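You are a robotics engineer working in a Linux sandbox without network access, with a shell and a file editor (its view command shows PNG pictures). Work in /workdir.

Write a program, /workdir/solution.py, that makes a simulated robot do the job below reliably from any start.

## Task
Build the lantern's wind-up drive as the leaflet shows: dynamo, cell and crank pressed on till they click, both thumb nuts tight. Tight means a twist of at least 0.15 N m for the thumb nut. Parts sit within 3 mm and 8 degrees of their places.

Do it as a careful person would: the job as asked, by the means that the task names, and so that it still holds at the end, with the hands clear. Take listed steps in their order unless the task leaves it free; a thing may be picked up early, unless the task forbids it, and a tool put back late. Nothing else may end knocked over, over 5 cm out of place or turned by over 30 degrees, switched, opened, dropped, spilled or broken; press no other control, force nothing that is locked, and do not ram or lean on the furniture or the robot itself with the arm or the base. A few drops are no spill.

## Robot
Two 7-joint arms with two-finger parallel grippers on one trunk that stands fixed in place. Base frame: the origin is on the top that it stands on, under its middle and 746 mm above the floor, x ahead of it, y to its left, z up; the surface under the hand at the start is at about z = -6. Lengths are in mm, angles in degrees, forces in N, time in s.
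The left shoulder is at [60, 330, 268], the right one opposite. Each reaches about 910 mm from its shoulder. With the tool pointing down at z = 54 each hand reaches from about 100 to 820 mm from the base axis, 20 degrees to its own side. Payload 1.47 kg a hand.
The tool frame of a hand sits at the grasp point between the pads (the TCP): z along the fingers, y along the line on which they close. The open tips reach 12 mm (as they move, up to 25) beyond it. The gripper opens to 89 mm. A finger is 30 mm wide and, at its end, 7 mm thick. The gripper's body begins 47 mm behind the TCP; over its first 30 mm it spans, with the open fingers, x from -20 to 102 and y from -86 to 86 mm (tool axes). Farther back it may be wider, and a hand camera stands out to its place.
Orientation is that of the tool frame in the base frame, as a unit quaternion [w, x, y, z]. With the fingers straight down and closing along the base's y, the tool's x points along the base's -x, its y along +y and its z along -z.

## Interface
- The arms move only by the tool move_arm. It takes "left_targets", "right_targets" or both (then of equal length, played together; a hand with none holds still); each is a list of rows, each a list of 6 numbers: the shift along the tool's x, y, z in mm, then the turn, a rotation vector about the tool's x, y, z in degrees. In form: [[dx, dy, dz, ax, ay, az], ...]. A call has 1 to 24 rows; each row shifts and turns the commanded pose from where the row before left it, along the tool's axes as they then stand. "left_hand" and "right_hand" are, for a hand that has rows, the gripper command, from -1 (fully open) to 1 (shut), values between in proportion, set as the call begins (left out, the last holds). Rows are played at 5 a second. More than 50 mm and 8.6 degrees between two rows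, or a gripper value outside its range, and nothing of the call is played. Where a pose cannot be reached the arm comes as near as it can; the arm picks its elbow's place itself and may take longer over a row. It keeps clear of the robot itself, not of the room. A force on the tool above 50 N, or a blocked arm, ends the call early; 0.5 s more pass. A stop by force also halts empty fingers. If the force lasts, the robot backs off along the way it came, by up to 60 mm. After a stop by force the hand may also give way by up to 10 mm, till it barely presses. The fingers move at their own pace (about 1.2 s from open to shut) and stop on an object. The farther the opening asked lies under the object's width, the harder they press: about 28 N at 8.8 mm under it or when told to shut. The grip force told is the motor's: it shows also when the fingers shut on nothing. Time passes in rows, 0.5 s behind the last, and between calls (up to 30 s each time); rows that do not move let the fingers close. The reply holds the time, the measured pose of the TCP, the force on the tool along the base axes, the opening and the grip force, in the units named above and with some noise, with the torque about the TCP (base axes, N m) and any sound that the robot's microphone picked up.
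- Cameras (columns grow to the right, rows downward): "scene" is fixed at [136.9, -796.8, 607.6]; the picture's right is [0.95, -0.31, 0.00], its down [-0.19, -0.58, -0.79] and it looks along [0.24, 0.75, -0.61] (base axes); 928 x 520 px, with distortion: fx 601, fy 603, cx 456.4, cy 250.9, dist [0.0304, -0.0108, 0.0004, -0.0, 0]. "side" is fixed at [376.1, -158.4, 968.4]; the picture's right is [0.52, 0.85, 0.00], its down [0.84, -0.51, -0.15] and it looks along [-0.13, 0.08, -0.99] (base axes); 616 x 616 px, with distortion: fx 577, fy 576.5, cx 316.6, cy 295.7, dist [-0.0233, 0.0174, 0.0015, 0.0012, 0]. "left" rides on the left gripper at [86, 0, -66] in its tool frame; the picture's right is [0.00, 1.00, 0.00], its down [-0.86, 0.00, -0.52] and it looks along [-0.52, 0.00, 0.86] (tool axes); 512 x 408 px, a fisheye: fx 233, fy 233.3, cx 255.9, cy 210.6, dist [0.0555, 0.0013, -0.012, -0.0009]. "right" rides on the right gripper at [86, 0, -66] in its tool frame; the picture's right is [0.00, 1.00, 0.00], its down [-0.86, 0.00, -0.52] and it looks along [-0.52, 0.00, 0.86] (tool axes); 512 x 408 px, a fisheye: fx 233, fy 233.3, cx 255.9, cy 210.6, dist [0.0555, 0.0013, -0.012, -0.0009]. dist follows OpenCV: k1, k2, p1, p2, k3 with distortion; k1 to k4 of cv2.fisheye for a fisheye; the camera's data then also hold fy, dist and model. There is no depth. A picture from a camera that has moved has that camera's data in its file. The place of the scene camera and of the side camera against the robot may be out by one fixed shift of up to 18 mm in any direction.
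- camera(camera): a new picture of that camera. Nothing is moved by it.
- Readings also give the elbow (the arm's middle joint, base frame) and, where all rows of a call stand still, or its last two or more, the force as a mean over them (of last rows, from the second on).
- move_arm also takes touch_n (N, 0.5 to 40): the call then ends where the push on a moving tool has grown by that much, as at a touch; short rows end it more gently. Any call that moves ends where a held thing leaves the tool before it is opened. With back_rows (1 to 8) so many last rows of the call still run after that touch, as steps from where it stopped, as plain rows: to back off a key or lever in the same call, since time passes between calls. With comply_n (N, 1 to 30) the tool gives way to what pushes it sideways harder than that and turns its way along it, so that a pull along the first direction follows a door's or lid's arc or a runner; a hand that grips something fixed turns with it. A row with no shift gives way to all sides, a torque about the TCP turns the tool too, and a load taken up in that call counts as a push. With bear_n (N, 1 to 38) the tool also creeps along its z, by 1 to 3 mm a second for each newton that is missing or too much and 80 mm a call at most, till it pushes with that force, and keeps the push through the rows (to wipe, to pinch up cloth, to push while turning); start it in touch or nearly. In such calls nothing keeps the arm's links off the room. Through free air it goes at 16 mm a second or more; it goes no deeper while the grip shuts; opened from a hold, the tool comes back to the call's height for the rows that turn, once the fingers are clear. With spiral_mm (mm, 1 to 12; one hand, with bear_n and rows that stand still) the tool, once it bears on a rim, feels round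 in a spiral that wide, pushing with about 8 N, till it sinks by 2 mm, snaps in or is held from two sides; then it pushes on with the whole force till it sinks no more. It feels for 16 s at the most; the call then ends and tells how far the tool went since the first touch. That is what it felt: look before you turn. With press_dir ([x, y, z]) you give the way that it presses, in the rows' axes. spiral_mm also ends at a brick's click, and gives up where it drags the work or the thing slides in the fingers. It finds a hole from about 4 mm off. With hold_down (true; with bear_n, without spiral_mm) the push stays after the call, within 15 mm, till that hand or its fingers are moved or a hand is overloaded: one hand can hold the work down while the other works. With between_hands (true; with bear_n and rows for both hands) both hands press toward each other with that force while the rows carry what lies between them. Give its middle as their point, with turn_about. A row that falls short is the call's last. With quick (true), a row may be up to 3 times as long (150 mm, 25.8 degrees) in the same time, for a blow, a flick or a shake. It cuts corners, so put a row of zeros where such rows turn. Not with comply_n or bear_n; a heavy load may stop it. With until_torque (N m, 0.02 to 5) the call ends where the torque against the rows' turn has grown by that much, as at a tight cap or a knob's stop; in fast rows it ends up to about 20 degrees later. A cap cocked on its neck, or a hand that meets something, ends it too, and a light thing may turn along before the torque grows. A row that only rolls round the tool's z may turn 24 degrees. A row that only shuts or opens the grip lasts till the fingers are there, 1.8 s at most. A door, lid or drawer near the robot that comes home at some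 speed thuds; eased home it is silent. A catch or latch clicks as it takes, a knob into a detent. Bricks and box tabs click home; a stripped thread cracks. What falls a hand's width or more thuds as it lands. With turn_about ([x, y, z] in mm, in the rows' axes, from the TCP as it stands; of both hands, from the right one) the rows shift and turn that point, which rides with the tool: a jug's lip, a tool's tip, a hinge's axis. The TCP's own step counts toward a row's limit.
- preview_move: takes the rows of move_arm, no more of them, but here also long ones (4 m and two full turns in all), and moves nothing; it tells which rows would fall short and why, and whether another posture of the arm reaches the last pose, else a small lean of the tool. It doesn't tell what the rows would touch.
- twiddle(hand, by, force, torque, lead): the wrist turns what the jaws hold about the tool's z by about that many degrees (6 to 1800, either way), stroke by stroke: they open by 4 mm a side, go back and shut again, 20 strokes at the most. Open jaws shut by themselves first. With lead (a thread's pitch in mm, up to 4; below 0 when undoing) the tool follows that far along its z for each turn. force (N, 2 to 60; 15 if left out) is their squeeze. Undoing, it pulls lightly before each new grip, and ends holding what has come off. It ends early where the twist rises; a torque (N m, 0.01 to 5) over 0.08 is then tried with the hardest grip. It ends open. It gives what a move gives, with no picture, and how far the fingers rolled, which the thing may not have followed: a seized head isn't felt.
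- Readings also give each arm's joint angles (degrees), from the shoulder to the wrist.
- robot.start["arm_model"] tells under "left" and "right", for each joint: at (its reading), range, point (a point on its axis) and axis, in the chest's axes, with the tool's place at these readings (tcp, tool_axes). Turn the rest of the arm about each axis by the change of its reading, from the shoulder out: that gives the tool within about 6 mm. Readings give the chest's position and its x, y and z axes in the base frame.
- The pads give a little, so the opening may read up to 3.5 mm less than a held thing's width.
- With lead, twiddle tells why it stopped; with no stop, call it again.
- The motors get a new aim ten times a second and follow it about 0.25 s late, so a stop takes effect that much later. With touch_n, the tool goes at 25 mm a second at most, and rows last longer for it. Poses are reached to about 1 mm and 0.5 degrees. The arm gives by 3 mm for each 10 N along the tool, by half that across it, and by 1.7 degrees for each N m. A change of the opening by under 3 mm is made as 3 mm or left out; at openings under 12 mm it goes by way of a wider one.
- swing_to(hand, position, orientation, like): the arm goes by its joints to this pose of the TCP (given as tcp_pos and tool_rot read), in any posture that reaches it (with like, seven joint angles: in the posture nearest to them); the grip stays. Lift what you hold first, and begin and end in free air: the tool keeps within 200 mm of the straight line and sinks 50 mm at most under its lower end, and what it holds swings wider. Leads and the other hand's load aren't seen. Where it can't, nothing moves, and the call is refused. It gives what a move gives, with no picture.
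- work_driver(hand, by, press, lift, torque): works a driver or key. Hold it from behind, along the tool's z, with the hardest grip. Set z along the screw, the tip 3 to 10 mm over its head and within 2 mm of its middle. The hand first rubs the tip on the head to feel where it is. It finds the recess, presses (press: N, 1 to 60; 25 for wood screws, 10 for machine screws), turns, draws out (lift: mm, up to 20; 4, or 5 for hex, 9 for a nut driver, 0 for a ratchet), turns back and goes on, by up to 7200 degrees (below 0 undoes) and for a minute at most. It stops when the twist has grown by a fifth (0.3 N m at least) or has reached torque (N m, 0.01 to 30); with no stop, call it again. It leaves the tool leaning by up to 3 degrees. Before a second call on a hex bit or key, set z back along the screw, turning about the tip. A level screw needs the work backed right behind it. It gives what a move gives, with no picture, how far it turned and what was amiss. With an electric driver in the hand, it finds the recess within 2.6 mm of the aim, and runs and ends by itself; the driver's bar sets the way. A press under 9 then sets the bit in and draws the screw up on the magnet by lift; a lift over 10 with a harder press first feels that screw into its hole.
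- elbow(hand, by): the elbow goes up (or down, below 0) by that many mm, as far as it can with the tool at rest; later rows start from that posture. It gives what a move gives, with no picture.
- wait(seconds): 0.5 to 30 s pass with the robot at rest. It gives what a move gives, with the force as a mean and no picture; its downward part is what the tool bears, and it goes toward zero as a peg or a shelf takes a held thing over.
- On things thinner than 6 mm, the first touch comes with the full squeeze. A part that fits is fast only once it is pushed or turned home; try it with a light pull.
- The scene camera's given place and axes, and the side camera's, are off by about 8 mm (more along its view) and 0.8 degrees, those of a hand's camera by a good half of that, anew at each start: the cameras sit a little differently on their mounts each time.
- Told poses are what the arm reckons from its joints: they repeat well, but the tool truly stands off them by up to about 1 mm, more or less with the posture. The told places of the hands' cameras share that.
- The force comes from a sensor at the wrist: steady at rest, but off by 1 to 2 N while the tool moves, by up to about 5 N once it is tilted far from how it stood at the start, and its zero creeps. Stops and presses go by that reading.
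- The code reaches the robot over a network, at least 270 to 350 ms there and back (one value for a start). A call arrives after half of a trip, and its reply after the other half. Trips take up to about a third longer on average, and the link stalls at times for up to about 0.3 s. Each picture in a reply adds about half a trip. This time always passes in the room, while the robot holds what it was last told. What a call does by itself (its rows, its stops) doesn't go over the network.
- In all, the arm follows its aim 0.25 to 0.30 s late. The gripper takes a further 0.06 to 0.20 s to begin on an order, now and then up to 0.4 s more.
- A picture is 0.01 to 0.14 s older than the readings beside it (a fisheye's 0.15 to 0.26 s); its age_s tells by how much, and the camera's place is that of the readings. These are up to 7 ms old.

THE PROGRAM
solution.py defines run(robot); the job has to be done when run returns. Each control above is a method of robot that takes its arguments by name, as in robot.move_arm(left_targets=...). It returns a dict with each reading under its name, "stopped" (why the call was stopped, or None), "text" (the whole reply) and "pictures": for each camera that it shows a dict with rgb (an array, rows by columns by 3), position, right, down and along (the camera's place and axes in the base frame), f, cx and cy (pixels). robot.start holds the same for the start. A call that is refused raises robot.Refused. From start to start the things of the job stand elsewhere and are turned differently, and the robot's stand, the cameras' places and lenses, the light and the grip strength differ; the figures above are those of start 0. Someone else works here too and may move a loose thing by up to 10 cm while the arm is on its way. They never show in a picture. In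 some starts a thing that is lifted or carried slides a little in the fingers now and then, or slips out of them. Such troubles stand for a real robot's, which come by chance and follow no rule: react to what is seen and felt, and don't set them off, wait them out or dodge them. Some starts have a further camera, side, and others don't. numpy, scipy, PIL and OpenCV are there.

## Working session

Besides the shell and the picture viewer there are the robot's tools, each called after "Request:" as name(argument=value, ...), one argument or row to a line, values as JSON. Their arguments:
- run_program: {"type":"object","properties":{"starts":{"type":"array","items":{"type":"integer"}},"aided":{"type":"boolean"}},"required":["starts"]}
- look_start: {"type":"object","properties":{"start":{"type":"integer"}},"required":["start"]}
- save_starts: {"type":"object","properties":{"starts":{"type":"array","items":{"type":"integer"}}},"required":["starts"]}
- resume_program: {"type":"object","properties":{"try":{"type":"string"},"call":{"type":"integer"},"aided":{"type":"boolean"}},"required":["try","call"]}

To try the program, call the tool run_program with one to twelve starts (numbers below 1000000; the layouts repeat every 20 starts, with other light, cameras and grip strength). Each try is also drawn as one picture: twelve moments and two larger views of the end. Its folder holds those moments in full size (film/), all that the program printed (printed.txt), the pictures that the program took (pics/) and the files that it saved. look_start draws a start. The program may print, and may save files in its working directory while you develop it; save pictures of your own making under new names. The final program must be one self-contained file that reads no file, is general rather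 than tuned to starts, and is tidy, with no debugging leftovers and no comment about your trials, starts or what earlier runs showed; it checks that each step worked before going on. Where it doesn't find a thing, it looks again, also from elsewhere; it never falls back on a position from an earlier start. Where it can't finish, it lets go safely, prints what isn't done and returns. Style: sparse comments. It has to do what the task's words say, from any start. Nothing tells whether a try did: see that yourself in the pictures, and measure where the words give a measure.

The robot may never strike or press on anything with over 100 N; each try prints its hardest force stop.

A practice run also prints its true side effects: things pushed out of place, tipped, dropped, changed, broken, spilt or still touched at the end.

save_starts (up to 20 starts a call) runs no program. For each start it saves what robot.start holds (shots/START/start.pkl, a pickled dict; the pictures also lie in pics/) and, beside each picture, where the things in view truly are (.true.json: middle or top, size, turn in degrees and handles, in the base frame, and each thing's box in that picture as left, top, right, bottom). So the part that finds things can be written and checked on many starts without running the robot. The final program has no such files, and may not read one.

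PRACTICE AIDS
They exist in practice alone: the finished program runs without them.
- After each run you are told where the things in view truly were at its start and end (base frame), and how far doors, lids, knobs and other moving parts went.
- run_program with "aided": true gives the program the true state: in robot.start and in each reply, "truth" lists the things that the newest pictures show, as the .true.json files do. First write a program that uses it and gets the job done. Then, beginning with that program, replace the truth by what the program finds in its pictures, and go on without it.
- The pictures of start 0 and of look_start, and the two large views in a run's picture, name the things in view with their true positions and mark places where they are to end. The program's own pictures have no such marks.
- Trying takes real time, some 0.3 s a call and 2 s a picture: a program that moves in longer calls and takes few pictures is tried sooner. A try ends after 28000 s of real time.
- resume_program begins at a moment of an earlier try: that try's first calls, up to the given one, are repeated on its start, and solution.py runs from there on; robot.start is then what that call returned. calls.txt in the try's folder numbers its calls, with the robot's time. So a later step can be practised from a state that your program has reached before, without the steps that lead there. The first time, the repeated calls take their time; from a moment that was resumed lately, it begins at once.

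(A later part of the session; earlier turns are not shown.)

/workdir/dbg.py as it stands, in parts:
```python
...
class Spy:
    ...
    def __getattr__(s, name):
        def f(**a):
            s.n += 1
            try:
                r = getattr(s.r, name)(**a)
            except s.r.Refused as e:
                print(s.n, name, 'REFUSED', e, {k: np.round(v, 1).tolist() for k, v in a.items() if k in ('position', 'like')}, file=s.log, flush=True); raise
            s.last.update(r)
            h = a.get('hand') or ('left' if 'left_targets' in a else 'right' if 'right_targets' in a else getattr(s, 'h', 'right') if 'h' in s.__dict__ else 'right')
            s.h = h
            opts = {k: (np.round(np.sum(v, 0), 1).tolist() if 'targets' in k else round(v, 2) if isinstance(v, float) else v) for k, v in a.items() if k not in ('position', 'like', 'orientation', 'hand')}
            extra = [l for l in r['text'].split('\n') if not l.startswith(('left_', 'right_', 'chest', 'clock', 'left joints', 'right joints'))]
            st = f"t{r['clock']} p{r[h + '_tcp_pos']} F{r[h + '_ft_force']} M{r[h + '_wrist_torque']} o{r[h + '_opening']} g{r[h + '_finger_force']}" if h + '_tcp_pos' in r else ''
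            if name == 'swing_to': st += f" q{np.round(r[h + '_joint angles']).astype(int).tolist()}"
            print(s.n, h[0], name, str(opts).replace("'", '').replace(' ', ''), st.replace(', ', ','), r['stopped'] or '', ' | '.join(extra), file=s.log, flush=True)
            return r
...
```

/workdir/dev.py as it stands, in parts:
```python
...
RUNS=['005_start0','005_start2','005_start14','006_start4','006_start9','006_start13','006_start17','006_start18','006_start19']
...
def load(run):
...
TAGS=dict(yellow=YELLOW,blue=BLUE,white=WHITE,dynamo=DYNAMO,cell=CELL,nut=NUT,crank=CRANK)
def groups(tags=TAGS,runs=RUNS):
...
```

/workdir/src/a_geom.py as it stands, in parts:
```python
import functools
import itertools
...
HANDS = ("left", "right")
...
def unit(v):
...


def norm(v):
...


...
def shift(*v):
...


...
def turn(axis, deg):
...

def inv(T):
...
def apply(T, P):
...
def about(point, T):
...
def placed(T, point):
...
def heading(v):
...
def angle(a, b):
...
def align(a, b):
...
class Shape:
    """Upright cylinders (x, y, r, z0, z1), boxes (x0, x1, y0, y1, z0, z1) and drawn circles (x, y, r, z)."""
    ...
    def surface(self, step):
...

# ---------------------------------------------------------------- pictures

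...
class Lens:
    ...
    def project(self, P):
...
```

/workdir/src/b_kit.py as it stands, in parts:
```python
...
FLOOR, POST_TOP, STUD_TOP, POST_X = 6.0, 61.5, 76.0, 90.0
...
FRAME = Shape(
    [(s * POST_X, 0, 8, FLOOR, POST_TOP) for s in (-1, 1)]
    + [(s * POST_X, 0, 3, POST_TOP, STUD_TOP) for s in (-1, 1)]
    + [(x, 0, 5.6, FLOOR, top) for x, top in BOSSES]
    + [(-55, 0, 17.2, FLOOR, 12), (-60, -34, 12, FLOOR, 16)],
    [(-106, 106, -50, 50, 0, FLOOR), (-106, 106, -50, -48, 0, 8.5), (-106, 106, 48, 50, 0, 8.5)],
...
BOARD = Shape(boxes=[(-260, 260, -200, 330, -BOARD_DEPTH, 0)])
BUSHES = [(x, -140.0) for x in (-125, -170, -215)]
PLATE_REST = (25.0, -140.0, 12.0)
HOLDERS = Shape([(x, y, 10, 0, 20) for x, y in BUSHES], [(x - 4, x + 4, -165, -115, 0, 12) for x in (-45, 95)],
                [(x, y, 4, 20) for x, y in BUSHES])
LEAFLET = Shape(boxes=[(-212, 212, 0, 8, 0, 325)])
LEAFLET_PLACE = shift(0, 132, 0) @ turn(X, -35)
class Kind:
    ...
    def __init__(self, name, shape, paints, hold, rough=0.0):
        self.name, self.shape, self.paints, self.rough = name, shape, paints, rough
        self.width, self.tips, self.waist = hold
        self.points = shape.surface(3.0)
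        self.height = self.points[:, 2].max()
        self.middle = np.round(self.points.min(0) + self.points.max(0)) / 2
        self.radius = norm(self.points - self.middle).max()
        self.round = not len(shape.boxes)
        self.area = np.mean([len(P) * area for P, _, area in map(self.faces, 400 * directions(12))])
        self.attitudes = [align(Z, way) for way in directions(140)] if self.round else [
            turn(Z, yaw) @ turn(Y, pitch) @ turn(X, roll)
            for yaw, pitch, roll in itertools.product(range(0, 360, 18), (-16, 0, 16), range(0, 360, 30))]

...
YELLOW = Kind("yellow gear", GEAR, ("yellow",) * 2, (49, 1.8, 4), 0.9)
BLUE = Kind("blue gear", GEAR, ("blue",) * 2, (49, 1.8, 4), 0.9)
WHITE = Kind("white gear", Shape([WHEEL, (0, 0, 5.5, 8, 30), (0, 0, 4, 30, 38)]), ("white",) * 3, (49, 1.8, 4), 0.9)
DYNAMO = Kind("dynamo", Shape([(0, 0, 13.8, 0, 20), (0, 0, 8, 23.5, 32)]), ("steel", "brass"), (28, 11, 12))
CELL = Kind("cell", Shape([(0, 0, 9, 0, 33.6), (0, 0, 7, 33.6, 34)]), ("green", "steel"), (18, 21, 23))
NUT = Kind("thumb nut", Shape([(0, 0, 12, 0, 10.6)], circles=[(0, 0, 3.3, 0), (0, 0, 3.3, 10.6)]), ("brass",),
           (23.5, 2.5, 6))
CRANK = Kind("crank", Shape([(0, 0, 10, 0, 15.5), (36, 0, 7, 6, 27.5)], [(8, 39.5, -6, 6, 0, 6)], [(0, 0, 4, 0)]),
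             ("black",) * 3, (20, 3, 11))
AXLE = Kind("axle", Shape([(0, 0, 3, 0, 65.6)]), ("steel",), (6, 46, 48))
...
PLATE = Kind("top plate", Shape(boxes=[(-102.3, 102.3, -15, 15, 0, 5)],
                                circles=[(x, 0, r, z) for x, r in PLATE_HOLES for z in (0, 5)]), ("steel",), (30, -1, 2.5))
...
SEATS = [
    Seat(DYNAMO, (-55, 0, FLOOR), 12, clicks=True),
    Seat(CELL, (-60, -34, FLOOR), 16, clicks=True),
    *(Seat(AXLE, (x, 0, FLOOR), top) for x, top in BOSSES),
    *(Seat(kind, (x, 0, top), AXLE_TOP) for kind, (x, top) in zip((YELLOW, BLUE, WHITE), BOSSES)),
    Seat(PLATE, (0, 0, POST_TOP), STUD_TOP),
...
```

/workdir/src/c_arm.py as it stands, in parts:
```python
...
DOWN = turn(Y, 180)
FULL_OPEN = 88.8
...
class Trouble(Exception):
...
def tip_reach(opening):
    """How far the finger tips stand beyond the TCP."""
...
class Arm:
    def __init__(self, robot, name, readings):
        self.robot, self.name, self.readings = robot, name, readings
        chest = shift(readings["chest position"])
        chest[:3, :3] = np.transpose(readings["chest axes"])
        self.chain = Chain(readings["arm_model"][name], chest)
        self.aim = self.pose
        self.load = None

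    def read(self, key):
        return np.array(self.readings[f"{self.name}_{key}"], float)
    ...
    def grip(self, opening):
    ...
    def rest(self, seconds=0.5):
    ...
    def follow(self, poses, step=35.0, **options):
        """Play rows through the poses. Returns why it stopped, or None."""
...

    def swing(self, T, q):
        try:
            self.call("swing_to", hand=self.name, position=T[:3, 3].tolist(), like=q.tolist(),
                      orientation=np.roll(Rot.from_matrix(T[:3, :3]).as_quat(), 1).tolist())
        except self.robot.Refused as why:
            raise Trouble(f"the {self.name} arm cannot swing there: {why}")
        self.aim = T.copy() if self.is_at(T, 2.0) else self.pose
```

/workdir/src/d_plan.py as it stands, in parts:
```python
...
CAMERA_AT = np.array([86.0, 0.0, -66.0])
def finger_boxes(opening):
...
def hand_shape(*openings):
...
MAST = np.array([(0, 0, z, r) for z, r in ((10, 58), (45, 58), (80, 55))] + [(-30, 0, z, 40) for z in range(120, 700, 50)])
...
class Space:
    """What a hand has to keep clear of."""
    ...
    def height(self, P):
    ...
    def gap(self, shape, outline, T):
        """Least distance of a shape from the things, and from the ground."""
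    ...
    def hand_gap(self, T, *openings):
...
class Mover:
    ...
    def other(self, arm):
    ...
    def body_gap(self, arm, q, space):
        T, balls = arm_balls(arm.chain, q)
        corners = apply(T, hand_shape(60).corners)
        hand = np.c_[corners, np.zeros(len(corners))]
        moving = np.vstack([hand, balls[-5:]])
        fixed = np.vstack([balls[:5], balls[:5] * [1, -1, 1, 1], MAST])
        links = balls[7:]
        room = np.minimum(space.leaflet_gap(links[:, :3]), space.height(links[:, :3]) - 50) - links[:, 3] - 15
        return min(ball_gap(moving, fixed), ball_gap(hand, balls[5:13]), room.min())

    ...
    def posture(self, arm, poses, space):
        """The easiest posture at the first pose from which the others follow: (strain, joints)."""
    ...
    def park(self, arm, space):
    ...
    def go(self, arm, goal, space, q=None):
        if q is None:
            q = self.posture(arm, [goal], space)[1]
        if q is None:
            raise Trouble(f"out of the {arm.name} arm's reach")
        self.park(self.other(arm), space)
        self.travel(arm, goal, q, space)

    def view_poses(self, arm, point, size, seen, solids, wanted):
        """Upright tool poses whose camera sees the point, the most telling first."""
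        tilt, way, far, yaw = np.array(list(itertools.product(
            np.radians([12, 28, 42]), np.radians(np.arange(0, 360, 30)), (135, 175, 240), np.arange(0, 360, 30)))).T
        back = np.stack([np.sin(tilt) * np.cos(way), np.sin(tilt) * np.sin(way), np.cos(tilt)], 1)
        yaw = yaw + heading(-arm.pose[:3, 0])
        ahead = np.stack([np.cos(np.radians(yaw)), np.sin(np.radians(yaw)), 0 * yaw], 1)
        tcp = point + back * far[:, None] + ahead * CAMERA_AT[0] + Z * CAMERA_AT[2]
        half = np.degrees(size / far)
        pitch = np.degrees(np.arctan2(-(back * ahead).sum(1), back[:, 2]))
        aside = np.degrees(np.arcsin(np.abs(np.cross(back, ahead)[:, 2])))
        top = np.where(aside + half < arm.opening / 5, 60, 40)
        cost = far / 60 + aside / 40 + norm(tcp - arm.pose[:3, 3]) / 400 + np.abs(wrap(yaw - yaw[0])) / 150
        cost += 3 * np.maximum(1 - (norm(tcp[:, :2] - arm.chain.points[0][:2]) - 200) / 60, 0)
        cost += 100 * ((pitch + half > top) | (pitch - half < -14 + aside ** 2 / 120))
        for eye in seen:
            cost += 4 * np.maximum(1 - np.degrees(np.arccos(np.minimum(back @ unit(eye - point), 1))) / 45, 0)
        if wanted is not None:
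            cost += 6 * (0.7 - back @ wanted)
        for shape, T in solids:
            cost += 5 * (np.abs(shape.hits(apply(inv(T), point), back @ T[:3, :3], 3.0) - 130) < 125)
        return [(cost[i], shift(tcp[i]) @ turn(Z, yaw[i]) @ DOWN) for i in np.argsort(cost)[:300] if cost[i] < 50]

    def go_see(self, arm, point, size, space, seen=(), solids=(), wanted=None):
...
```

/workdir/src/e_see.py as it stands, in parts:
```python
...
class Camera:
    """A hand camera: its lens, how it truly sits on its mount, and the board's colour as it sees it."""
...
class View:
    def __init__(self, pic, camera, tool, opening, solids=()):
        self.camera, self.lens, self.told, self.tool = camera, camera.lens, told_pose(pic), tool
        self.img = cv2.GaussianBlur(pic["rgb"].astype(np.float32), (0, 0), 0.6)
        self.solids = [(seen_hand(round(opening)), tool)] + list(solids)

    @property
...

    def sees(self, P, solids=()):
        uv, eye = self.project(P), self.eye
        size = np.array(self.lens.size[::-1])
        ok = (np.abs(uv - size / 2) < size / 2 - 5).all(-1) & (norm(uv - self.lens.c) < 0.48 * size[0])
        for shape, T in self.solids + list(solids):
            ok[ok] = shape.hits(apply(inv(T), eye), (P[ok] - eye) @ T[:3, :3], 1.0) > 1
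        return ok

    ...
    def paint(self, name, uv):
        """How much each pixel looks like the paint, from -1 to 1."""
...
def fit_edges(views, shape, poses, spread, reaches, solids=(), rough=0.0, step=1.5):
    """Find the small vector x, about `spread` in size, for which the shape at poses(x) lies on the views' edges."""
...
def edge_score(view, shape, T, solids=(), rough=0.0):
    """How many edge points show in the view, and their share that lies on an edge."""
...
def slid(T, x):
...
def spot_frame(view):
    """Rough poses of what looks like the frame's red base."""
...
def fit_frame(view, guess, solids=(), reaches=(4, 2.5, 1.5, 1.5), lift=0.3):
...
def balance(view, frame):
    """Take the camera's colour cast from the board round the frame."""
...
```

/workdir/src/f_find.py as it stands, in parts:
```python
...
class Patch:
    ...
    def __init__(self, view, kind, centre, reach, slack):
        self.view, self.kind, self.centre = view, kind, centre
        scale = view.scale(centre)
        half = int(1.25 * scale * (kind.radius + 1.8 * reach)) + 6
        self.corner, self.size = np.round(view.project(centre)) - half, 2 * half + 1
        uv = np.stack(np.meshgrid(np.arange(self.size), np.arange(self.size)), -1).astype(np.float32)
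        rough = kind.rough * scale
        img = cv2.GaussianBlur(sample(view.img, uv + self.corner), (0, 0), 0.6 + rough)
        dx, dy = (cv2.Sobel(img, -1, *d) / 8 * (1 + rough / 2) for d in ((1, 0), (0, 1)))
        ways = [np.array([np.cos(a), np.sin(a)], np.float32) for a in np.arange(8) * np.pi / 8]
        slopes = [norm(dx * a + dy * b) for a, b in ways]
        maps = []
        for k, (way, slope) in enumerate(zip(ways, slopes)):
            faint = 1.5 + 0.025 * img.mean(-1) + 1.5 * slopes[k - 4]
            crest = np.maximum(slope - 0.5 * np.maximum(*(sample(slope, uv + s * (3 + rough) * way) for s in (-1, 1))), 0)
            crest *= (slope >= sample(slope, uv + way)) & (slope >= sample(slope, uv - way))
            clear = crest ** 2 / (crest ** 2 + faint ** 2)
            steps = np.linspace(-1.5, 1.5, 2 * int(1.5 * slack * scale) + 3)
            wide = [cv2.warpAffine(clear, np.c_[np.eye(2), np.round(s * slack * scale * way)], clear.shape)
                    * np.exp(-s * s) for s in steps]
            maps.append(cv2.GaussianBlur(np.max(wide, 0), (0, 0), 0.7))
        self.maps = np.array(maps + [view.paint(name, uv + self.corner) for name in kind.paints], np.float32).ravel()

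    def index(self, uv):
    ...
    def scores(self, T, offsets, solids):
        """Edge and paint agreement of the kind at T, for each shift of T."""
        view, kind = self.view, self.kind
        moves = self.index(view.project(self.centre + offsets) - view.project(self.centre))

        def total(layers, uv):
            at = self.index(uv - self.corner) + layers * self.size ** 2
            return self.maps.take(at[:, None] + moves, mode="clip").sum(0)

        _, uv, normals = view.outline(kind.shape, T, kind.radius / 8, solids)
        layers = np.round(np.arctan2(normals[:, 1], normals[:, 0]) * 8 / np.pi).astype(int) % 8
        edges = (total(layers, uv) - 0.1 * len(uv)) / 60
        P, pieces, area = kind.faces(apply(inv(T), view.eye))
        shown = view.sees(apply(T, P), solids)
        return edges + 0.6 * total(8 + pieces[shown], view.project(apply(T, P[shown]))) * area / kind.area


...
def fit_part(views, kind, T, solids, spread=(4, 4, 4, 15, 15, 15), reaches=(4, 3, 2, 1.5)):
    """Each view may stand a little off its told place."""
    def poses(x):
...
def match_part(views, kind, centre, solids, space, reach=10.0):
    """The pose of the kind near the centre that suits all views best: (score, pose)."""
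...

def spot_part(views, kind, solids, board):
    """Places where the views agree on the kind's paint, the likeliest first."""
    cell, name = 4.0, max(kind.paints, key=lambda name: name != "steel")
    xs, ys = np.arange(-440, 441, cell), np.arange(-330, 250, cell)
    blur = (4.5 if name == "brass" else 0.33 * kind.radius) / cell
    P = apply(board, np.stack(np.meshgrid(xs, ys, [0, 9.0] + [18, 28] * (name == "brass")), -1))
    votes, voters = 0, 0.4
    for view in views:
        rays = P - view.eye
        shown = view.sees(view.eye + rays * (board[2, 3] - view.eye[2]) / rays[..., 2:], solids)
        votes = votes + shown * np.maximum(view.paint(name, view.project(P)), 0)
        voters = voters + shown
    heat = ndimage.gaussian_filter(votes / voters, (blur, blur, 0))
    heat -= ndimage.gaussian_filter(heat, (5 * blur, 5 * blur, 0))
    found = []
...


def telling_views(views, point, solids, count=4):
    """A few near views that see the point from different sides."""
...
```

```bash
cd /workdir && python3 - <<'E'
s=open('/workdir/src/e_see.py').read()
s=s.replace("def sees(self, P, solids=()):","def sees(self, P, solids=(), margin=1.0):").replace("@ T[:3, :3], 1.0) > 1","@ T[:3, :3], margin) > 1")
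s=s.replace("def __init__(self, pic, camera, tool, opening, solids=()):","def __init__(self, pic, camera, tool, opening):").replace("tool)] + list(solids)\n","tool)]\n")
open('/workdir/src/e_see.py','w').write(s)
s=open('/workdir/src/b_kit.py').read()
s=s.replace("        self.width, self.tips, self.waist = hold\n","        self.width, self.tips, self.waist = hold\n        self.colour = max(paints, key=lambda paint: paint != \"steel\")\n")
open('/workdir/src/b_kit.py','w').write(s)
s=open('/workdir/src/f_find.py').read()
s=s.replace("""        return edges + 0.6 * total(8 + pieces[shown], view.project(apply(T, P[shown]))) * area / kind.area
""","""        inside = total(8 + pieces[shown], view.project(apply(T, P[shown]))) * area / kind.area
        ring = self.ring + apply(T, kind.middle)
        ring = ring[view.sees(ring, solids) & (kind.colour != "steel")]
        outside = (total(8 + kind.paints.index(kind.colour), view.project(ring)) + len(ring)) / 32
        return edges + 0.6 * (inside - outside)
""")
s=s.replace("""        scale = view.scale(centre)
        half =""","""        self.ring = apply(align(Z, centre - view.eye), [turn(Z, a)[:3, 0] for a in np.arange(16) * 22.5]) * (kind.radius + 3)
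        scale = view.scale(centre)
        half =""")
a=s.index('def spot_part'); b=s.index('def telling_views')
s=s[:a]+'''class Spotter:
    """Finds places over the ground where several views agree on a paint."""
    CELL = 4.0

    def __init__(self, views, solids, board):
        xs, ys = np.arange(-460, 461, self.CELL), np.arange(-340, 250, self.CELL)
        self.views, self.points = views, apply(board, np.stack(np.meshgrid(xs, ys, [0, 9, 18, 28.0]), -1))
        self.pixels = [view.project(self.points) for view in views]
        self.feet = [view.eye + (self.points - view.eye) * (board[2, 3] - view.eye[2]) / (self.points - view.eye)[..., 2:]
                     for view in views]
        self.shown = [view.sees(feet, solids, 4.0) for view, feet in zip(views, self.feet)]

    def hide(self, shape, T):
        self.shown = [shown & view.sees(feet, [(shape, T)], 5.0)
                      for view, feet, shown in zip(self.views, self.feet, self.shown)]

    def places(self, kind):
        blur = (4.5 if kind.colour == "brass" else 0.33 * kind.radius) / self.CELL
        votes = sum(shown * np.maximum(view.paint(kind.colour, uv), 0)
                    for view, uv, shown in zip(self.views, self.pixels, self.shown))
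        heat = ndimage.gaussian_filter(votes / (sum(self.shown) + 1.0), (blur, blur, 0))
        heat -= ndimage.gaussian_filter(heat, (4 * blur, 4 * blur, 0))
        heat[..., 4 if kind is DYNAMO else 3 if kind in (NUT, CELL) else 2:] = 0
        while heat.max() > 0.09:
            best = self.points[np.unravel_index(heat.argmax(), heat.shape)]
            heat[norm((self.points - best)[..., :2]) < kind.radius + 8] = 0
            yield best


'''+s[b:]
open('/workdir/src/f_find.py','w').write(s)
s=open('/workdir/src/d_plan.py').read()
s=s.replace("""        back = np.stack([np.sin(tilt) * np.cos(way)""","""        far = far * max(size / 40, 1)
        back = np.stack([np.sin(tilt) * np.cos(way)""")
s=s.replace("""        for eye in seen:
""","""        cost += np.abs(tilt - 0.5) * 2 if size < 60 else 4 * tilt
        for eye in seen:
""")
s=s.replace("""        fixed = np.vstack([balls[:5], balls[:5] * [1, -1, 1, 1], MAST])
""","""        fixed = np.vstack([balls[:5], balls[:5] * [1, -1, 1, 1], MAST, self.other(arm).planted])
""")
s=s.replace("""        self.park(self.other(arm), space)
        self.travel""","""        if not len(self.other(arm).planted):
            self.park(self.other(arm), space)
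        self.travel""")
open('/workdir/src/d_plan.py','w').write(s)
s=open('/workdir/src/c_arm.py').read()
s=s.replace("        self.load = None\n","        self.load = None\n        self.planted = np.zeros((0, 4))\n")
s=s.replace("    def swing(self, T, q):",'''    def steer(self, T, step=5.0, **options):
        """Go by the measured pose, which takes up what the joints lag."""
        self.aim = self.pose
        return self.follow([T], step, **options)

    def rise(self, mm):
        self.follow([shift(0, 0, mm) @ self.aim], 12.0)

    def swing(self, T, q):''')
open('/workdir/src/c_arm.py','w').write(s)
E
cat > src/g_scene.py <<'E'


# ---------------------------------------------------------------- what stands where

LOOSE = (YELLOW, BLUE, WHITE, CELL, NUT, NUT, DYNAMO, CRANK)
STATIONS = ((80, 60), (250, 40), (250, -140), (80, -190))
FAR_STATIONS = ((380, -50), (330, 170), (220, -260), (0, -270), (0, -80))
FRAME_POINTS, HOLDER_POINTS = FRAME.surface(3.0), HOLDERS.surface(4.0)


class Thing:
    def __init__(self, kind, pose):
        self.kind, self.pose, self.seat = kind, pose, None

    @property
    def centre(self):
        return apply(self.pose, self.kind.middle)

    @property
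    def tilt(self):
        return angle(self.pose[:3, 2], Z)


def convincing(kind):
    return {DYNAMO: 0.2, CRANK: 0.25, CELL: 0.35}.get(kind, 0.42)


class Scene(Mover):
    def __init__(self, robot):
        super().__init__(robot)
        self.cameras = {name: Camera(robot.start["pictures"][name]) for name in HANDS}
        self.frame = self.board = None
        self.things, self.levels = [], {}
        feet = [arm.chain.points[0] for arm in self.arms.values()]
        self.body = Shape([(x, y, 66, -20, 400) for x, y, _ in feet] + [(0, 0, 52, -20, 90), (0, 0, 62, -20, 8)],
                          [(x - 90, x + 82, y - 82, y + 82, -20, 8) for x, y, _ in feet])
        self.body_points = Shape(boxes=self.body.boxes).surface(6.0)

    def solids(self, but=None):
        fixed = [(FRAME, self.frame), (HOLDERS, self.board), (LEAFLET, self.board @ LEAFLET_PLACE), (self.body, np.eye(4))]
        return fixed + [(thing.kind.shape, thing.pose) for thing in self.things if thing is not but]

    def space(self, but=None):
        points = [apply(thing.pose, thing.kind.points) for thing in self.things if thing is not but]
        fixed = [apply(self.frame, FRAME_POINTS), apply(self.board, HOLDER_POINTS), self.body_points]
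        return Space(self.board, np.vstack(points + fixed))

    def set_frame(self, frame):
        for thing in self.things:
            if thing.seat:
                thing.pose = frame @ inv(self.frame) @ thing.pose
        self.frame = frame

    def use(self, arm):
        """Take heights as this arm reckons them."""
        lift = shift(0, 0, self.levels[arm.name] - self.board[2, 3])
        self.frame, self.board = lift @ self.frame, lift @ self.board
        for thing in self.things:
            thing.pose = lift @ thing.pose

    def arms_for(self, point):
        def bother(arm):
            far = norm(point[:2] - arm.chain.points[0][:2])
            return far + 5 * max(230 - far, 0) + 0.2 * norm(arm.pose[:3, 3] - point)
        return sorted(self.arms.values(), key=bother)

    def snap(self, arm):
        pic = self.robot.camera(camera=arm.name)["pictures"][arm.name]
        self.robot.keep(self, arm, pic)  #dbg
        return View(pic, self.cameras[arm.name], arm.pose, arm.opening)

    def look(self, arm, point, size, views=(), wanted=None, at=None):
        self.go_see(arm, point, size, self.space(), [view.eye for view in views], self.solids(at), wanted)
        return self.snap(arm)

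    def frame_in(self, view):
        solids = [(thing.kind.shape, inv(self.frame) @ thing.pose) for thing in self.things if thing.seat]
        for guess in spot_frame(view):
            mounted = [(shape, guess @ T) for shape, T in solids]
            frame = fit_frame(view, guess, mounted, (8, 6, 4, 3, 2, 1.5), lift=10)
            if edge_score(view, FRAME, frame, mounted)[1] > 0.27:
                return frame
        return None

    def overviews(self):
        for arm in self.arms.values():
            yield View(self.robot.start["pictures"][arm.name], self.cameras[arm.name], arm.pose, arm.opening)
        open_air = Space(shift(2000, 0, 100), np.zeros((0, 3)))
        for x, y in itertools.product((330, 470), (0, -200, 200)):
            arm = self.arms["left" if y > 0 else "right"]
            with contextlib.suppress(Trouble):
                self.go(arm, shift(x, y, 310) @ DOWN, open_air)
            yield self.snap(arm)

    def find_frame(self):
        for view in self.overviews():
            self.frame = self.board = self.frame_in(view)
            if self.frame is not None:
                return
        raise Trouble("the frame is not to be seen")

    def side_of(self, arm):
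        return 1 if arm.name == "right" else -1

    def calibrate(self, arm):
        """Circle the frame to learn how the camera sits on the hand."""
        side, views = self.side_of(arm), []
        for far, yaw, lean, ahead in ((320, 10, 0, 22), (190, 10, -20, 25), (170, 10, 20, 15), (190, 90, 0, 20),
                                      (190, 150, 0, 25)):
            T = turn(Z, heading(self.frame[:, 1]) - side * yaw) @ turn(Y, lean) @ DOWN
            eye = apply(self.frame, [0, 0, 30]) - (T @ turn(Y, -ahead))[:3, 2] * far
            with contextlib.suppress(Trouble):
                self.go(arm, placed(T, eye) @ shift(-CAMERA_AT), self.space())
                views.append(self.snap(arm))
        guess = next((frame for frame in map(self.frame_in, views) if frame is not None), None)
        if guess is None or len(views) < 3:
            raise Trouble(f"the {arm.name} camera cannot be checked against the frame")
        self.frame = calibrate(views, guess)
        self.levels[arm.name] = self.frame[2, 3]
        balance(views[0], self.frame)
        self.robot.note('calib', arm.name, self.frame[:3, 3], heading(self.frame[:, 0]), views[0].camera.fix[:3, 3], [edge_score(v, FRAME, self.frame)[1] for v in views])  #dbg

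    def feel_level(self, arm):
        """Touch the frame's floor: it fixes the camera's height better than pictures do."""
        spot = apply(self.frame, [10, -31, FLOOR + tip_reach(0)])
        T = shift(spot) @ turn(Z, heading(self.frame[:, 1]) + self.side_of(arm) * 90) @ DOWN
        arm.grip(0)
        self.go(arm, shift(0, 0, 8) @ T, self.space())
        free = arm.rest()[arm.name + "_ft_force"][2]
        touched = arm.follow([shift(0, 0, -4) @ T], 0.6, touch_n=3)
        push = arm.rest()[arm.name + "_ft_force"][2] - free
        error = arm.pose[2, 3] - spot[2]
        self.robot.note('level', arm.name, touched is not None, push, error)  #dbg
        arm.rise(40)
        if touched and abs(error) < 3.5:
            camera = self.cameras[arm.name]
            camera.fix = shift(-error * TOOL_Z_IN_CAMERA) @ camera.fix
            self.levels[arm.name] += error

    def settle_board(self, views):
        guess = placed(self.board, [*self.board[:2, 3], self.frame[2, 3]])
        x = fit_edges(views, BOARD, lambda x: [slid(guess, x)] * len(views), [10, 10, 0.01, 2], (8, 6, 4, 3, 2),
                      self.solids(), step=6.0)
        x = fit_edges(views, HOLDERS, lambda y: [slid(guess, x + y)] * len(views), [2, 2, 0.01, 0.3], (4, 3, 2, 1.5)) + x
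        return slid(guess, x)

    def survey(self):
        self.find_frame()
        rests = [(AXLE, shift(x, y, 0)) for x, y in BUSHES] + [(PLATE, shift(PLATE_REST))]
        views = []
        for arm in self.arms.values():
            self.things = [Thing(kind, self.board @ T) for kind, T in rests]
            self.calibrate(arm)
            if norm(self.frame[:2, 3] - self.board[:2, 3]) < 18:
                self.board = self.frame
            self.board = placed(self.board, [*self.board[:2, 3], self.frame[2, 3]])
            for x, y in STATIONS:
                with contextlib.suppress(Trouble):
                    views.append(self.look(arm, apply(self.board, [self.side_of(arm) * x, y, 0]), 90))
            self.feel_level(arm)
            self.use(arm)
        self.robot.note('board', (inv(self.board) @ self.settle_board(views))[:3, 3])  #dbg
        self.board = self.settle_board(views)
        self.things = [Thing(kind, self.board @ T) for kind, T in rests]
        self.identify(views)

    def missing(self):
        kinds = list(LOOSE)
        for thing in self.things:
            if thing.kind in kinds:
                kinds.remove(thing.kind)
        return kinds

    def identify(self, views):
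        spotter, space = Spotter(views, self.solids(), self.board), self.space()
        for kind in self.missing():
            best = (0.6 * convincing(kind), None)
            for place in itertools.islice(spotter.places(kind), 5):
                near = telling_views(views, place, self.solids())
                if len(near) > 1:
                    best = max(best, match_part(near, kind, place, self.solids(), space, 15.0), key=lambda m: m[0])
                if best[0] > convincing(kind):
                    break
            self.robot.note('identify', kind.name, best[0], best[1] is not None and (apply(best[1], kind.middle), angle(best[1][:3, 2], Z)))  #dbg
            if best[1] is not None:
                self.things.append(Thing(kind, self.rested(kind, best[1])))
                spotter.hide(kind.shape, best[1])

    def search(self, kind, near):
        """Look about, from near outwards, until a loose part of the kind shows."""
        places = apply(self.board, [(side * x, y, 0) for x, y in STATIONS + FAR_STATIONS for side in (-1, 1)])
        near, views = np.array([*near[:2], self.board[2, 3]]), []
        for place in [near, near, near, *sorted(places, key=lambda place: norm(place - near))]:
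            arm = self.arms_for(place)[0]
            self.use(arm)
            with contextlib.suppress(Trouble):
                self.open_to(arm, FULL_OPEN)
                views.append(self.look(arm, place, 80, views[-2:]))
                if len(views) % 3 == 0:
                    self.identify(views[-9:])
            if kind not in self.missing():
                return
        raise Trouble(f"no {kind.name} is to be seen")

    def open_to(self, arm, opening):
        if abs(arm.opening - opening) < 1.5:
            return
        space, sweep = self.space(), np.linspace(arm.opening, opening, 7)
        arm.rise(next((up for up in range(0, 120, 10) if min(space.hand_gap(shift(0, 0, up) @ arm.pose, *sweep)) > 5), 120))
        arm.grip(opening)

    def rested(self, kind, T):
        """The pose with what is left of a tilt taken out, if no step of the ground could cause it."""
        centre = apply(T, kind.middle)
        if kind in (NUT, AXLE, PLATE) and T[2, 2] < 0:
            T = T @ about(kind.middle, turn(X, 180))
        axis = T[:3, 2]
        if angle(axis, Z) < (1.5 if kind in (AXLE, PLATE) else 150 / kind.radius):
            return about(centre, align(axis, Z)) @ T
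        if kind.round and abs(angle(axis, Z) - 90) < min(280 / kind.height, 10):
            return about(centre, align(axis, axis * [1, 1, 0])) @ T
        return T

    def inspect(self, arm, thing):
        """Fix a loose part's pose from close by; forget the part if it is not there."""
        kind, views = thing.kind, []
        level = unit(thing.pose[:3, 2] * [1, 1, 0])
        for wanted in (level, None, -level) if kind is CELL and thing.tilt > 45 else (None,) * 3:
            views.append(self.look(arm, thing.centre, min(kind.radius, 45), views, wanted, thing))
        solids = self.solids(thing)
        if kind.colour == "steel":
            T = fit_part(views, kind, thing.pose, solids, (3, 3, 1, 1, 1, 3), (6, 4, 3, 2, 1.5))
            score, least = np.mean([edge_score(view, kind.shape, T, solids)[1] for view in views]), 0.2
        else:
            (score, T), least = match_part(views, kind, thing.centre, solids, self.space(thing)), convincing(kind)
        self.robot.note('inspect', kind.name, score, apply(T, kind.middle), angle(T[:3, 2], Z), apply(T, kind.middle) - thing.centre, self.space().height(apply(T, kind.points)).min())  #dbg
        if score < least:
            self.forget(thing)
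        thing.pose = self.rested(kind, T)

    def forget(self, thing):
        self.things.remove(thing)
        raise Trouble(f"the {thing.kind.name} is not where it was")
E
cat > src/h_grasp.py <<'E'


# ---------------------------------------------------------------- grasps

class Grasp:
    """A tool pose in a part's axes, with the place between the pads that it closes on."""

    def __init__(self, cost, tool, point, width):
        self.cost, self.tool, self.point, self.width = cost, tool, point, width


class Stance:
    """How an arm stands over a tool pose: posture, finger opening and the height it comes down from."""

    def __init__(self, cost, joints=None, opening=None, rise=None):
        self.cost, self.joints, self.opening, self.rise = cost, joints, opening, rise


class Plan:
    def __init__(self, arm, grasp, pick, place, goal, direct, extra=0.0):
        self.arm, self.grasp, self.pick, self.place, self.goal, self.direct = arm, grasp, pick, place, goal, direct
        self.cost = grasp.cost + pick.cost + place.cost + extra


def top_grasps(thing):
    kind = thing.kind
    level = heading(thing.pose[2, :3]) if kind.round and thing.tilt > 1 else 0
    for yaw, higher in itertools.product(range(0, 360, 15 if kind.round else 180), (0, 1.2, 2.6)):
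        tool = shift(0, 0, kind.tips + higher + tip_reach(kind.width)) @ turn(Z, level + yaw) @ DOWN
        slope = abs((thing.pose @ tool)[2, 1])
        yield Grasp(12 * slope + higher, tool, Z * min(kind.tips + 5, kind.height), kind.width)


def slanted_grasps(thing, space):
    """Grasps with the pads upright and the hand leaning about them, each as deep as the ground allows."""
    kind, pose = thing.kind, thing.pose
    if kind is CRANK:
        holds = [(X, [16.5, 0, kind.waist], 53), (Z, [0, 0, 7.7], 15.5), (Y, [0, 0, 9], 20)]
    elif kind is PLATE:
        holds = [(Y, kind.middle, 30), (Z, kind.middle, 5)]
    else:
        across = turn(Z, heading(pose[2, :3]))[:3, 1]
        holds = [(across, [0, 0, kind.waist], kind.width), (Z, kind.middle, kind.height)]
    for (axis, point, width), sign in itertools.product(holds, (1, -1)):
        y = sign * pose[:3, :3] @ axis
        if abs(y[2]) > 0.55:
            continue
        R = np.eye(4)
        x = unit(np.cross(Z, y))
        R[:3, :3] = np.stack([x, y, np.cross(x, y)], 1)
        pads = Shape(boxes=finger_boxes(width)[:2] + finger_boxes(width + 8)[:2]).surface(8.0)
        for lean, aside in itertools.product((0, -20, 20, -34, 34, -45, 45, -56, 56, -66, 66), (-8, -4, 0, 4, 8)):
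            for depth in (13, 10, 8, 6.5, 5, 3.5, 1.6):
                tool = placed(R @ turn(Y, lean), apply(pose, point)) @ shift(-aside, 0, depth - tip_reach(width))
                if space.height(apply(tool, pads)).min() > 1.2:
                    cost = 10 * abs(y[2]) + 0.6 * max(8 - min(depth, 15 - abs(aside)), 0) + (lean / 55) ** 4
                    yield Grasp(cost, inv(pose) @ tool, np.array(point, float), width)
                    break


def stand_ups(thing, grasp):
    """Attitudes in which the grasp can set the part down, with the height it falls from: (cost, pose, fall)."""
    kind, tool = thing.kind, thing.pose @ grasp.tool
    y = unit(tool[:3, 1] * [1, 1, 0])
    level = placed(align(tool[:3, 1], y) @ thing.pose, 0)
    tilt = np.degrees(np.arctan2(np.cross(Z, level[:3, 2]) @ y, level[2, 2]))
    if abs(grasp.tool[2, 1]) > 0.5:
        ways = [(9.0, align(level[:3, 0], level[:3, 0] * [1, 1, 0]) @ level if not kind.round else level)]
    else:
        lefts = ((0, 0.0), (45, 4.0)) if kind.rough else ((0, 0.0), (14, 2.5), (90, 9.0))
        ways = [(cost, turn(y, np.sign(tilt) * left - tilt) @ level) for left, cost in lefts if left < abs(tilt) + 25]
    corners = hand_shape(int(kind.width), int(kind.width) + 10).corners
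    for cost, T in ways:
        T = shift(*-apply(T, kind.middle)[:2], -apply(T, kind.points)[:, 2].min()) @ T
        lean = angle((T @ grasp.tool)[:3, 2], -Z)
        fall = max(1.6 - apply(T @ grasp.tool, corners)[:, 2].min(), 0)
        if lean < 72 and fall < 9:
            yield cost + 0.4 * fall + (lean / 55) ** 4, T, fall


class Planner(Scene):
    def stance(self, arm, T, width, space, slacks, rise):
        for slack in slacks:
            gaps = np.array([space.hand_gap(shift(0, 0, up) @ T, width, width + slack) for up in np.linspace(0, rise, 4)])
            if gaps[:, 0].min() > 0.8 and gaps[:, 1].min() > 0.9:
                strain, joints = self.posture(arm, [shift(0, 0, rise) @ T, T], space)
                cost = strain + 0.4 * (slacks[0] - slack) + 0.4 * max(6 - gaps[:, 0].min(), 0)
                return Stance(cost, joints, width + slack, rise)
        return Stance(np.inf)

    def pick_stance(self, arm, thing, grasp, space):
        T = thing.pose @ grasp.tool
        low = apply(T, hand_shape(int(grasp.width)).corners)[:, 2].min()
        rise = apply(thing.pose, thing.kind.points)[:, 2].max() - low + 12
        return self.stance(arm, T, grasp.width, space, (14, 9, 5), rise)

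    def clear_height(self, kind, T, space):
        return next(up for up in range(8, 400, 2) if space.gap(kind.shape, kind.points, shift(0, 0, up - 8) @ T)[0] > 1.5
                    and space.gap(kind.shape, kind.points, shift(0, 0, up) @ T)[0] > 1.5)

    def direct_plan(self, arm, thing, seat):
        kind, space, plans = thing.kind, self.space(thing), []
        rise = max(self.clear_height(kind, self.frame @ seat.pose, space), seat.depth + 9)

        @functools.lru_cache(maxsize=None)
        def at_seat(yaw, height):
            T = self.frame @ seat.pose @ shift(0, 0, height) @ turn(Z, yaw) @ DOWN
            return self.stance(arm, T, kind.width, space, (9, 6), rise), T

        for grasp in sorted(top_grasps(thing), key=lambda grasp: grasp.cost):
            if plans and grasp.cost > min(plan.cost - plan.place.cost for plan in plans):
                break
            pick = self.pick_stance(arm, thing, grasp, space)
            if pick.joints is None:
                continue
            for yaw in range(0, 360, 15) if kind.round else [round(heading(-grasp.tool[:3, 0]))]:
                place, T = at_seat(yaw, grasp.tool[2, 3])
                if place.joints is not None:
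                    swivel = abs(place.joints[6] - pick.joints[6]) / 300 + abs(np.cos(np.radians(yaw))) * 0
                    plans.append(Plan(arm, grasp, pick, place, T @ inv(grasp.tool), True, swivel))
        return plans

    def free_spots(self, thing, space):
        spots = apply(self.board, list(itertools.product(range(-215, 216, 43), range(-160, 81, 40), [0])))
        room = np.array([norm(space.points[:, :2] - spot[:2]).min() for spot in spots]) - thing.kind.radius
        cost = np.maximum(45 - room, 0) / 10 + norm(spots - thing.centre) / 400
        return [(cost[i], spots[i]) for i in np.argsort(cost)[:8] if room[i] > 8]

    def regrasp_plan(self, arm, thing):
        """Ways to stand the part up on a free spot of the board."""
        space, plans, picks = self.space(thing), [], {}
        spots = self.free_spots(thing, space)
        grasps = top_grasps(thing) if thing.tilt < 5 else slanted_grasps(thing, space)
        ways = [(grasp.cost + cost, grasp, T, fall) for grasp in grasps for cost, T, fall in stand_ups(thing, grasp)]
        tried = 0
        for cost, grasp, T, fall in sorted(ways, key=lambda way: way[0]):
            best = min([plan.cost for plan in plans] + [np.inf])
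            if cost + 1.5 > best or tried > 12:
                break
            if grasp not in picks:
                picks[grasp] = self.pick_stance(arm, thing, grasp, space)
            if cost + picks[grasp].cost + 1.5 >= best:
                continue
            tried += 1
            for far, spot in spots:
                if cost + picks[grasp].cost + far + 1 > min([plan.cost for plan in plans] + [np.inf]):
                    break
                for yaw in range(0, 360, 30):
                    goal = shift(spot + fall * Z) @ turn(Z, yaw) @ T
                    place = self.stance(arm, goal @ grasp.tool, grasp.width, space, (10,), thing.kind.height + 15)
                    if place.joints is not None:
                        swivel = np.abs(place.joints - picks[grasp].joints).max() / 150
                        plans.append(Plan(arm, grasp, picks[grasp], place, goal, False, cost - grasp.cost + far + swivel))
        return plans

    def plan(self, thing, seat, arms, direct=True):
        for planner in (lambda arm: self.direct_plan(arm, thing, seat) if direct and thing.tilt < 33 else [],
                        lambda arm: self.regrasp_plan(arm, thing)):
            plans = []
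            for rank, arm in enumerate(arms):
                plans += [(plan.cost + rank, plan) for plan in planner(arm)]
                if plans and min(plans, key=lambda p: p[0])[1].pick.cost < 2.5:
                    break
            if plans:
                return min(plans, key=lambda p: p[0])[1]
        raise Trouble(f"no way to take hold of the {thing.kind.name}")
E
sed -i 's/^import functools/import contextlib\nimport functools/' src/a_geom.py
sed -i 's/^CAMERA_AT = .*/&\nTOOL_Z_IN_CAMERA = np.array([0.0, -0.52, 0.86])/' src/d_plan.py
cat >> dev.py <<'E'
class Fake:
    Refused=Exception
    def __init__(s,n): s.start=pickle.load(open(f'/workdir/shots/{n}/start.pkl','rb'))
    def note(s,*a): print('##',*[np.round(x,2) if isinstance(x,(float,np.ndarray)) else x for x in a])
E
cat > /tmp/s2.py <<'E'
from dev import *
res=pickle.load(open('/tmp/poses.pkl','rb'))
for r in RUNS[int(sys.argv[1])::2]:
    J=Planner(Fake(int(r[9:]))); gs=list(groups(runs=[r])); J.frame=J.board=gs[0][2][0].F
    J.things=[Thing(AXLE,J.board@shift(x,y,0)) for x,y in BUSHES]+[Thing(PLATE,J.board@shift(PLATE_REST))]+[Thing(TAGS[t],J.rested(TAGS[t],res[r,g[0].n])) for _,t,g in gs]
    o=r[9:]
    for seat in SEATS:
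        th=next((t for t in J.things if t.kind is seat.kind and not t.seat),None)
        if th is None: continue
        t0=time.time()
        try:
            p=J.plan(th,seat,J.arms_for(th.centre)); o+=f" |{th.kind.name[:5]} t{th.tilt:.0f} {p.arm.name[0]}{'D' if p.direct else 'R%d/%d/%d'%(angle((th.pose@p.grasp.tool)[:3,2],-Z),angle((p.goal@p.grasp.tool)[:3,2],-Z),angle(p.goal[:3,2],Z))} {p.grasp.cost:.1f}+{p.pick.cost:.1f}+{p.place.cost:.1f} {time.time()-t0:.0f}s"
        except Trouble as e: o+=f' |{e} t{th.tilt:.0f}'
        th.seat=seat; th.pose=J.frame@seat.pose
    print(o)
E
python3 - 0 < /tmp/s2.py & python3 - 1 < /tmp/s2.py > /tmp/o2; wait; cat /tmp/o2
```

```text
0 |dynam t0 rD 0.0+0.0+1.9 2s |cell t90 lR20/20/89 1.8+2.0+0.0 0s |axle t0 rD 0.0+0.0+0.0 0s |axle t0 lD 0.0+0.0+0.0 0s |axle t0 lD 0.0+0.0+1.2 0s |yello t13 lD 0.0+1.0+0.0 1s |blue  t0 lD 0.0+0.0+0.0 1s |white t13 rD 1.9+5.0+0.0 2s |top p t0 rD 0.0+2.3+0.0 0s |thumb t0 rD 0.0+0.0+1.4 1s |thumb t0 lD 0.0+1.1+1.4 3s |crank t89 rR0/4/90 0.1+0.8+0.0 0s
14 |dynam t90 rR45/31/14 2.2+3.6+0.2 2s |axle t0 rD 0.0+0.0+0.0 1s |axle t0 rD 0.0+0.0+0.0 2s |axle t0 rD 0.0+0.2+1.2 2s |yello t18 lD 0.0+1.6+0.0 1s |blue  t0 lD 0.0+0.2+0.0 1s |white t19 lD 0.0+0.9+0.0 2s |top p t0 rD 0.0+0.3+0.0 0s |thumb t45 rR0/30/14 3.8+2.8+0.0 1s |thumb t0 lD 0.0+0.0+1.4 2s
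9 |dynam t0 lD 0.0+0.0+1.8 2s |cell t90 rR20/56/14 2.7+1.6+0.5 7s |axle t0 lD 0.0+0.0+0.0 0s |axle t0 lD 0.0+0.0+0.0 0s |axle t0 lD 0.0+1.6+1.2 1s |yello t0 lD 0.0+1.4+0.0 1s |blue  t19 rD 0.0+0.1+0.0 2s |white t20 rD 0.0+3.0+0.0 2s |top p t0 rD 0.0+0.1+0.0 0s |thumb t0 rD 0.0+0.0+1.4 1s |thumb t0 rD 0.0+0.0+1.4 1s |crank t88 rR2/4/90 1.3+0.1+0.2 0s
17 |dynam t28 rR0/27/0 1.8+0.3+0.3 2s |cell t90 rR20/56/14 1.8+0.6+0.4 2s |axle t0 lD 0.0+1.0+0.0 0s |axle t0 rD 0.0+0.0+0.0 1s |axle t0 rD 0.0+0.0+1.2 2s |no way to take hold of the yellow gear t179 |blue  t0 lD 0.0+0.0+0.0 1s |white t0 rD 0.0+0.4+0.0 1s |top p t0 rD 0.0+0.0+0.0 0s |thumb t0 rD 0.0+0.0+1.4 1s |thumb t0 lD 0.0+0.0+1.4 1s |crank t95 rR4/12/89 1.7+0.7+0.2 0s
19 |dynam t90 lR20/55/14 1.8+0.3+0.3 1s |cell t90 lR34/55/0 4.0+0.2+0.3 0s |axle t0 lD 0.0+0.0+0.0 0s |axle t0 lD 0.0+0.0+0.0 0s |axle t0 lD 0.0+0.0+1.2 0s |yello t0 lD 0.0+0.0+0.0 1s |blue  t16 lD 0.0+0.3+0.0 0s |white t0 rD 0.0+0.0+0.0 1s |top p t0 rD 0.0+0.0+0.0 0s |thumb t0 rD 0.0+0.0+1.4 2s |thumb t90 rR56/20/14 2.0+0.5+0.3 0s |crank t88 rR2/12/90 1.3+1.5+0.1 0s
2 |dynam t29 lD 0.0+4.1+1.9 4s |cell t90 rR34/55/0 2.8+0.2+0.3 1s |axle t0 rD 0.0+0.0+0.0 1s |axle t0 rD 0.0+0.0+0.0 2s |axle t0 rD 0.0+0.0+1.2 2s |yello t0 rD 0.0+0.0+0.0 2s |blue  t13 lD 0.0+0.2+0.0 0s |white t0 rD 0.0+0.3+0.0 1s |top p t0 rD 0.0+0.0+0.0 0s |thumb t90 rR0/0/90 0.6+0.3+0.1 0s |thumb t0 rD 0.0+0.0+1.4 2s |crank t97 rR7/17/89 3.0+1.1+0.1 0s
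4 |dynam t30 lR20/9/0 0.0+0.7+0.1 2s |cell t90 lR0/0/90 1.8+0.1+0.0 1s |axle t0 lD 0.0+0.0+0.0 0s |axle t0 lD 0.0+0.2+0.0 0s |axle t0 rD 0.0+0.0+1.2 1s |yello t0 lD 1.2+0.0+0.0 1s |blue  t0 rD 1.2+0.0+0.0 2s |white t0 lD 0.0+0.0+0.0 1s |top p t0 rD 0.0+0.0+0.0 0s |thumb t0 rD 0.0+1.1+1.4 1s |thumb t0 rD 0.0+0.5+1.4 1s |crank t114 rR34/9/90 2.3+0.3+0.1 1s
13 |dynam t0 lD 0.0+0.1+1.8 1s |cell t90 lR0/0/90 0.0+0.0+0.0 1s |axle t0 rD 0.0+0.0+0.0 2s |axle t0 rD 0.0+0.4+0.0 2s |axle t0 rD 0.0+2.1+1.2 3s |yello t0 lD 0.0+0.1+0.0 1s |blue  t0 rD 1.2+0.1+0.0 3s |white t19 rD 0.0+0.6+0.0 0s |top p t0 lD 0.0+0.0+0.0 0s |thumb t0 rD 0.0+0.0+1.4 1s |thumb t0 lD 0.0+2.3+1.4 1s |crank t90 rR0/7/90 0.0+0.0+0.1 0s
18 |dynam t0 lD 0.0+0.1+1.8 1s |cell t90 lR34/56/0 4.0+1.6+0.6 5s |axle t0 lD 0.0+0.0+0.0 0s |axle t0 lD 0.0+0.0+0.0 0s |axle t0 rD 0.0+0.0+1.2 2s |yello t0 lD 0.0+0.3+0.0 1s |blue  t14 lD 0.0+0.8+0.0 1s |white t0 rD 1.2+0.2+0.0 1s |top p t0 rD 0.0+0.9+0.0 0s |thumb t0 rD 0.0+0.5+1.4 2s |thumb t36 rR34/2/0 1.9+0.3+0.0 0s |crank t87 rR34/29/90 3.4+0.2+0.0 4s
```

```bash
cd /workdir && python3 - <<'E'
s=open('/workdir/src/b_kit.py').read()
s=s.replace("(28, 11, 12)","(28, 11, 16)").replace("(18, 21, 23)","(18, 21, 26)").replace("(23.5, 2.5, 6)","(23.5, 2.5, 8)").replace("(20, 3, 11)","(20, 3, 13)")
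open('/workdir/src/b_kit.py','w').write(s)
s=open('/workdir/src/h_grasp.py').read()
a=s.index("        for lean, aside in"); b=s.index("def stand_ups")
s=s[:a]+'''        for lean, aside in itertools.product((0, -20, 20, -33, 33, -45, 45, -57, 57, -66, 66), range(-10, 11, 2)):
            tool = placed(R @ turn(Y, lean), apply(pose, point)) @ shift(-aside, 0, -tip_reach(width))
            depths = np.arange(1.5, 12.1, 0.5)
            depths = depths[space.height(apply(tool, pads + depths[:, None, None] * Z)).min(1) > 1.2]
            if len(depths):
                cost = 10 * abs(y[2]) + 12 / min(depths[-1], 15 - abs(aside)) + (lean / 60) ** 4 - 1
                yield Grasp(cost, inv(pose) @ tool @ shift(0, 0, depths[-1]), np.array(point, float), width)


'''+s[b:]
s=s.replace("ways = [(9.0, align","ways = [(20.0, align")
s=s.replace("""        lefts = ((0, 0.0), (45, 4.0)) if kind.rough else ((0, 0.0), (14, 2.5), (90, 9.0))
        ways = [(cost, turn(y, np.sign(tilt) * left - tilt) @ level) for left, cost in lefts if left < abs(tilt) + 25]
""","""        topple = np.degrees(np.arctan2(kind.width, kind.height))
        lefts = [(0, 0.0), (0.3 * topple, 50 / topple), (0.6 * topple, 130 / topple)] + [(90, 20.0)] * (abs(tilt) > 60)
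        ways = [(cost, turn(y, np.sign(tilt) * left - tilt) @ level) for left, cost in lefts]
""")
s=s.replace("tilt = np.degrees(np.arctan2(np.cross(Z, level[:3, 2]) @ y, level[2, 2]))","tilt = heading([level[2, 2], np.cross(Z, level[:3, 2]) @ y])")
s=s.replace("corners = hand_shape(int(kind.width), int(kind.width) + 10).corners","corners = hand_shape(int(grasp.width), int(grasp.width) + 10).corners")
s=s.replace("yield cost + 0.4 * fall + (lean / 55) ** 4, T, fall","yield cost + 0.5 * fall + (lean / 60) ** 4, T, fall")
s=s.replace(" + abs(np.cos(np.radians(yaw))) * 0","")
open('/workdir/src/h_grasp.py','w').write(s)
E
sed -i "s/p=J.plan(th,seat,J.arms_for(th.centre)); o+=f/p=J.plan(th,seat,J.arms_for(th.centre)) if th.tilt>25 else None; o+='' if p is None else f/; s/{time.time()-t0:.0f}s/f{apply(inv(J.board)@p.goal,th.kind.points)[:,2].min():.1f} {time.time()-t0:.0f}s/" /tmp/s2.py
python3 - 0 < /tmp/s2.py & python3 - 1 < /tmp/s2.py > /tmp/o2; wait; cat /tmp/o2
```

```text
0 |cell t90 lR20/20/89 1.4+0.0+0.0 f0.4 1s |crank t89 rR4/67/21 2.5+0.6+1.1 f0.0 6s
14 |dynam t90 rR45/32/12 1.0+3.6+0.2 f0.2 3s |thumb t45 rR20/25/39 0.7+2.5+0.1 f-0.0 4s
9 |cell t90 rR20/61/8 1.7+1.0+0.6 f0.0 9s |crank t88 rR4/66/21 2.2+0.0+1.5 f0.0 6s
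17 |dynam t28 rR0/27/0 0.3+0.3+0.3 f0.0 3s |cell t90 rR33/57/0 1.5+2.1+0.4 f-0.0 2s |yello t179 rR20/69/90 7.0+0.2+3.2 f0.5 3s |crank t95 rR34/40/21 7.2+0.4+0.3 f3.4 1s
19 |dynam t90 lR45/32/12 1.2+0.6+0.2 f-0.0 1s |cell t90 lR33/56/0 2.1+0.2+0.3 f-0.0 1s |thumb t90 rR45/5/39 1.0+0.3+0.1 f0.0 1s |crank t88 rR20/7/90 1.6+0.1+0.1 f0.0 1s
2 |dynam t29 lD 0.0+4.1+1.9 f6.0 3s |cell t90 rR33/56/0 1.5+0.2+0.3 f0.0 2s |thumb t90 rR33/17/39 1.8+0.2+0.2 f0.0 1s |crank t97 rR7/17/89 2.2+0.7+0.1 f0.0 1s
4 |dynam t30 lR20/9/0 0.1+0.7+0.1 f-0.0 3s |cell t90 lR20/53/16 1.4+2.8+0.2 f8.4 3s |crank t114 rR57/35/21 4.1+0.6+0.2 f1.6 1s
13 |cell t90 lR0/0/90 0.5+0.3+0.0 f0.6 1s |crank t90 rR7/68/21 6.4+0.0+1.1 f-0.0 7s
18 |cell t90 lR33/57/0 2.1+1.7+0.7 f-0.0 7s |thumb t36 rR33/3/0 1.3+0.3+0.0 f0.1 0s |crank t87 lR4/65/21 2.1+2.1+0.9 f-0.0 16s
```

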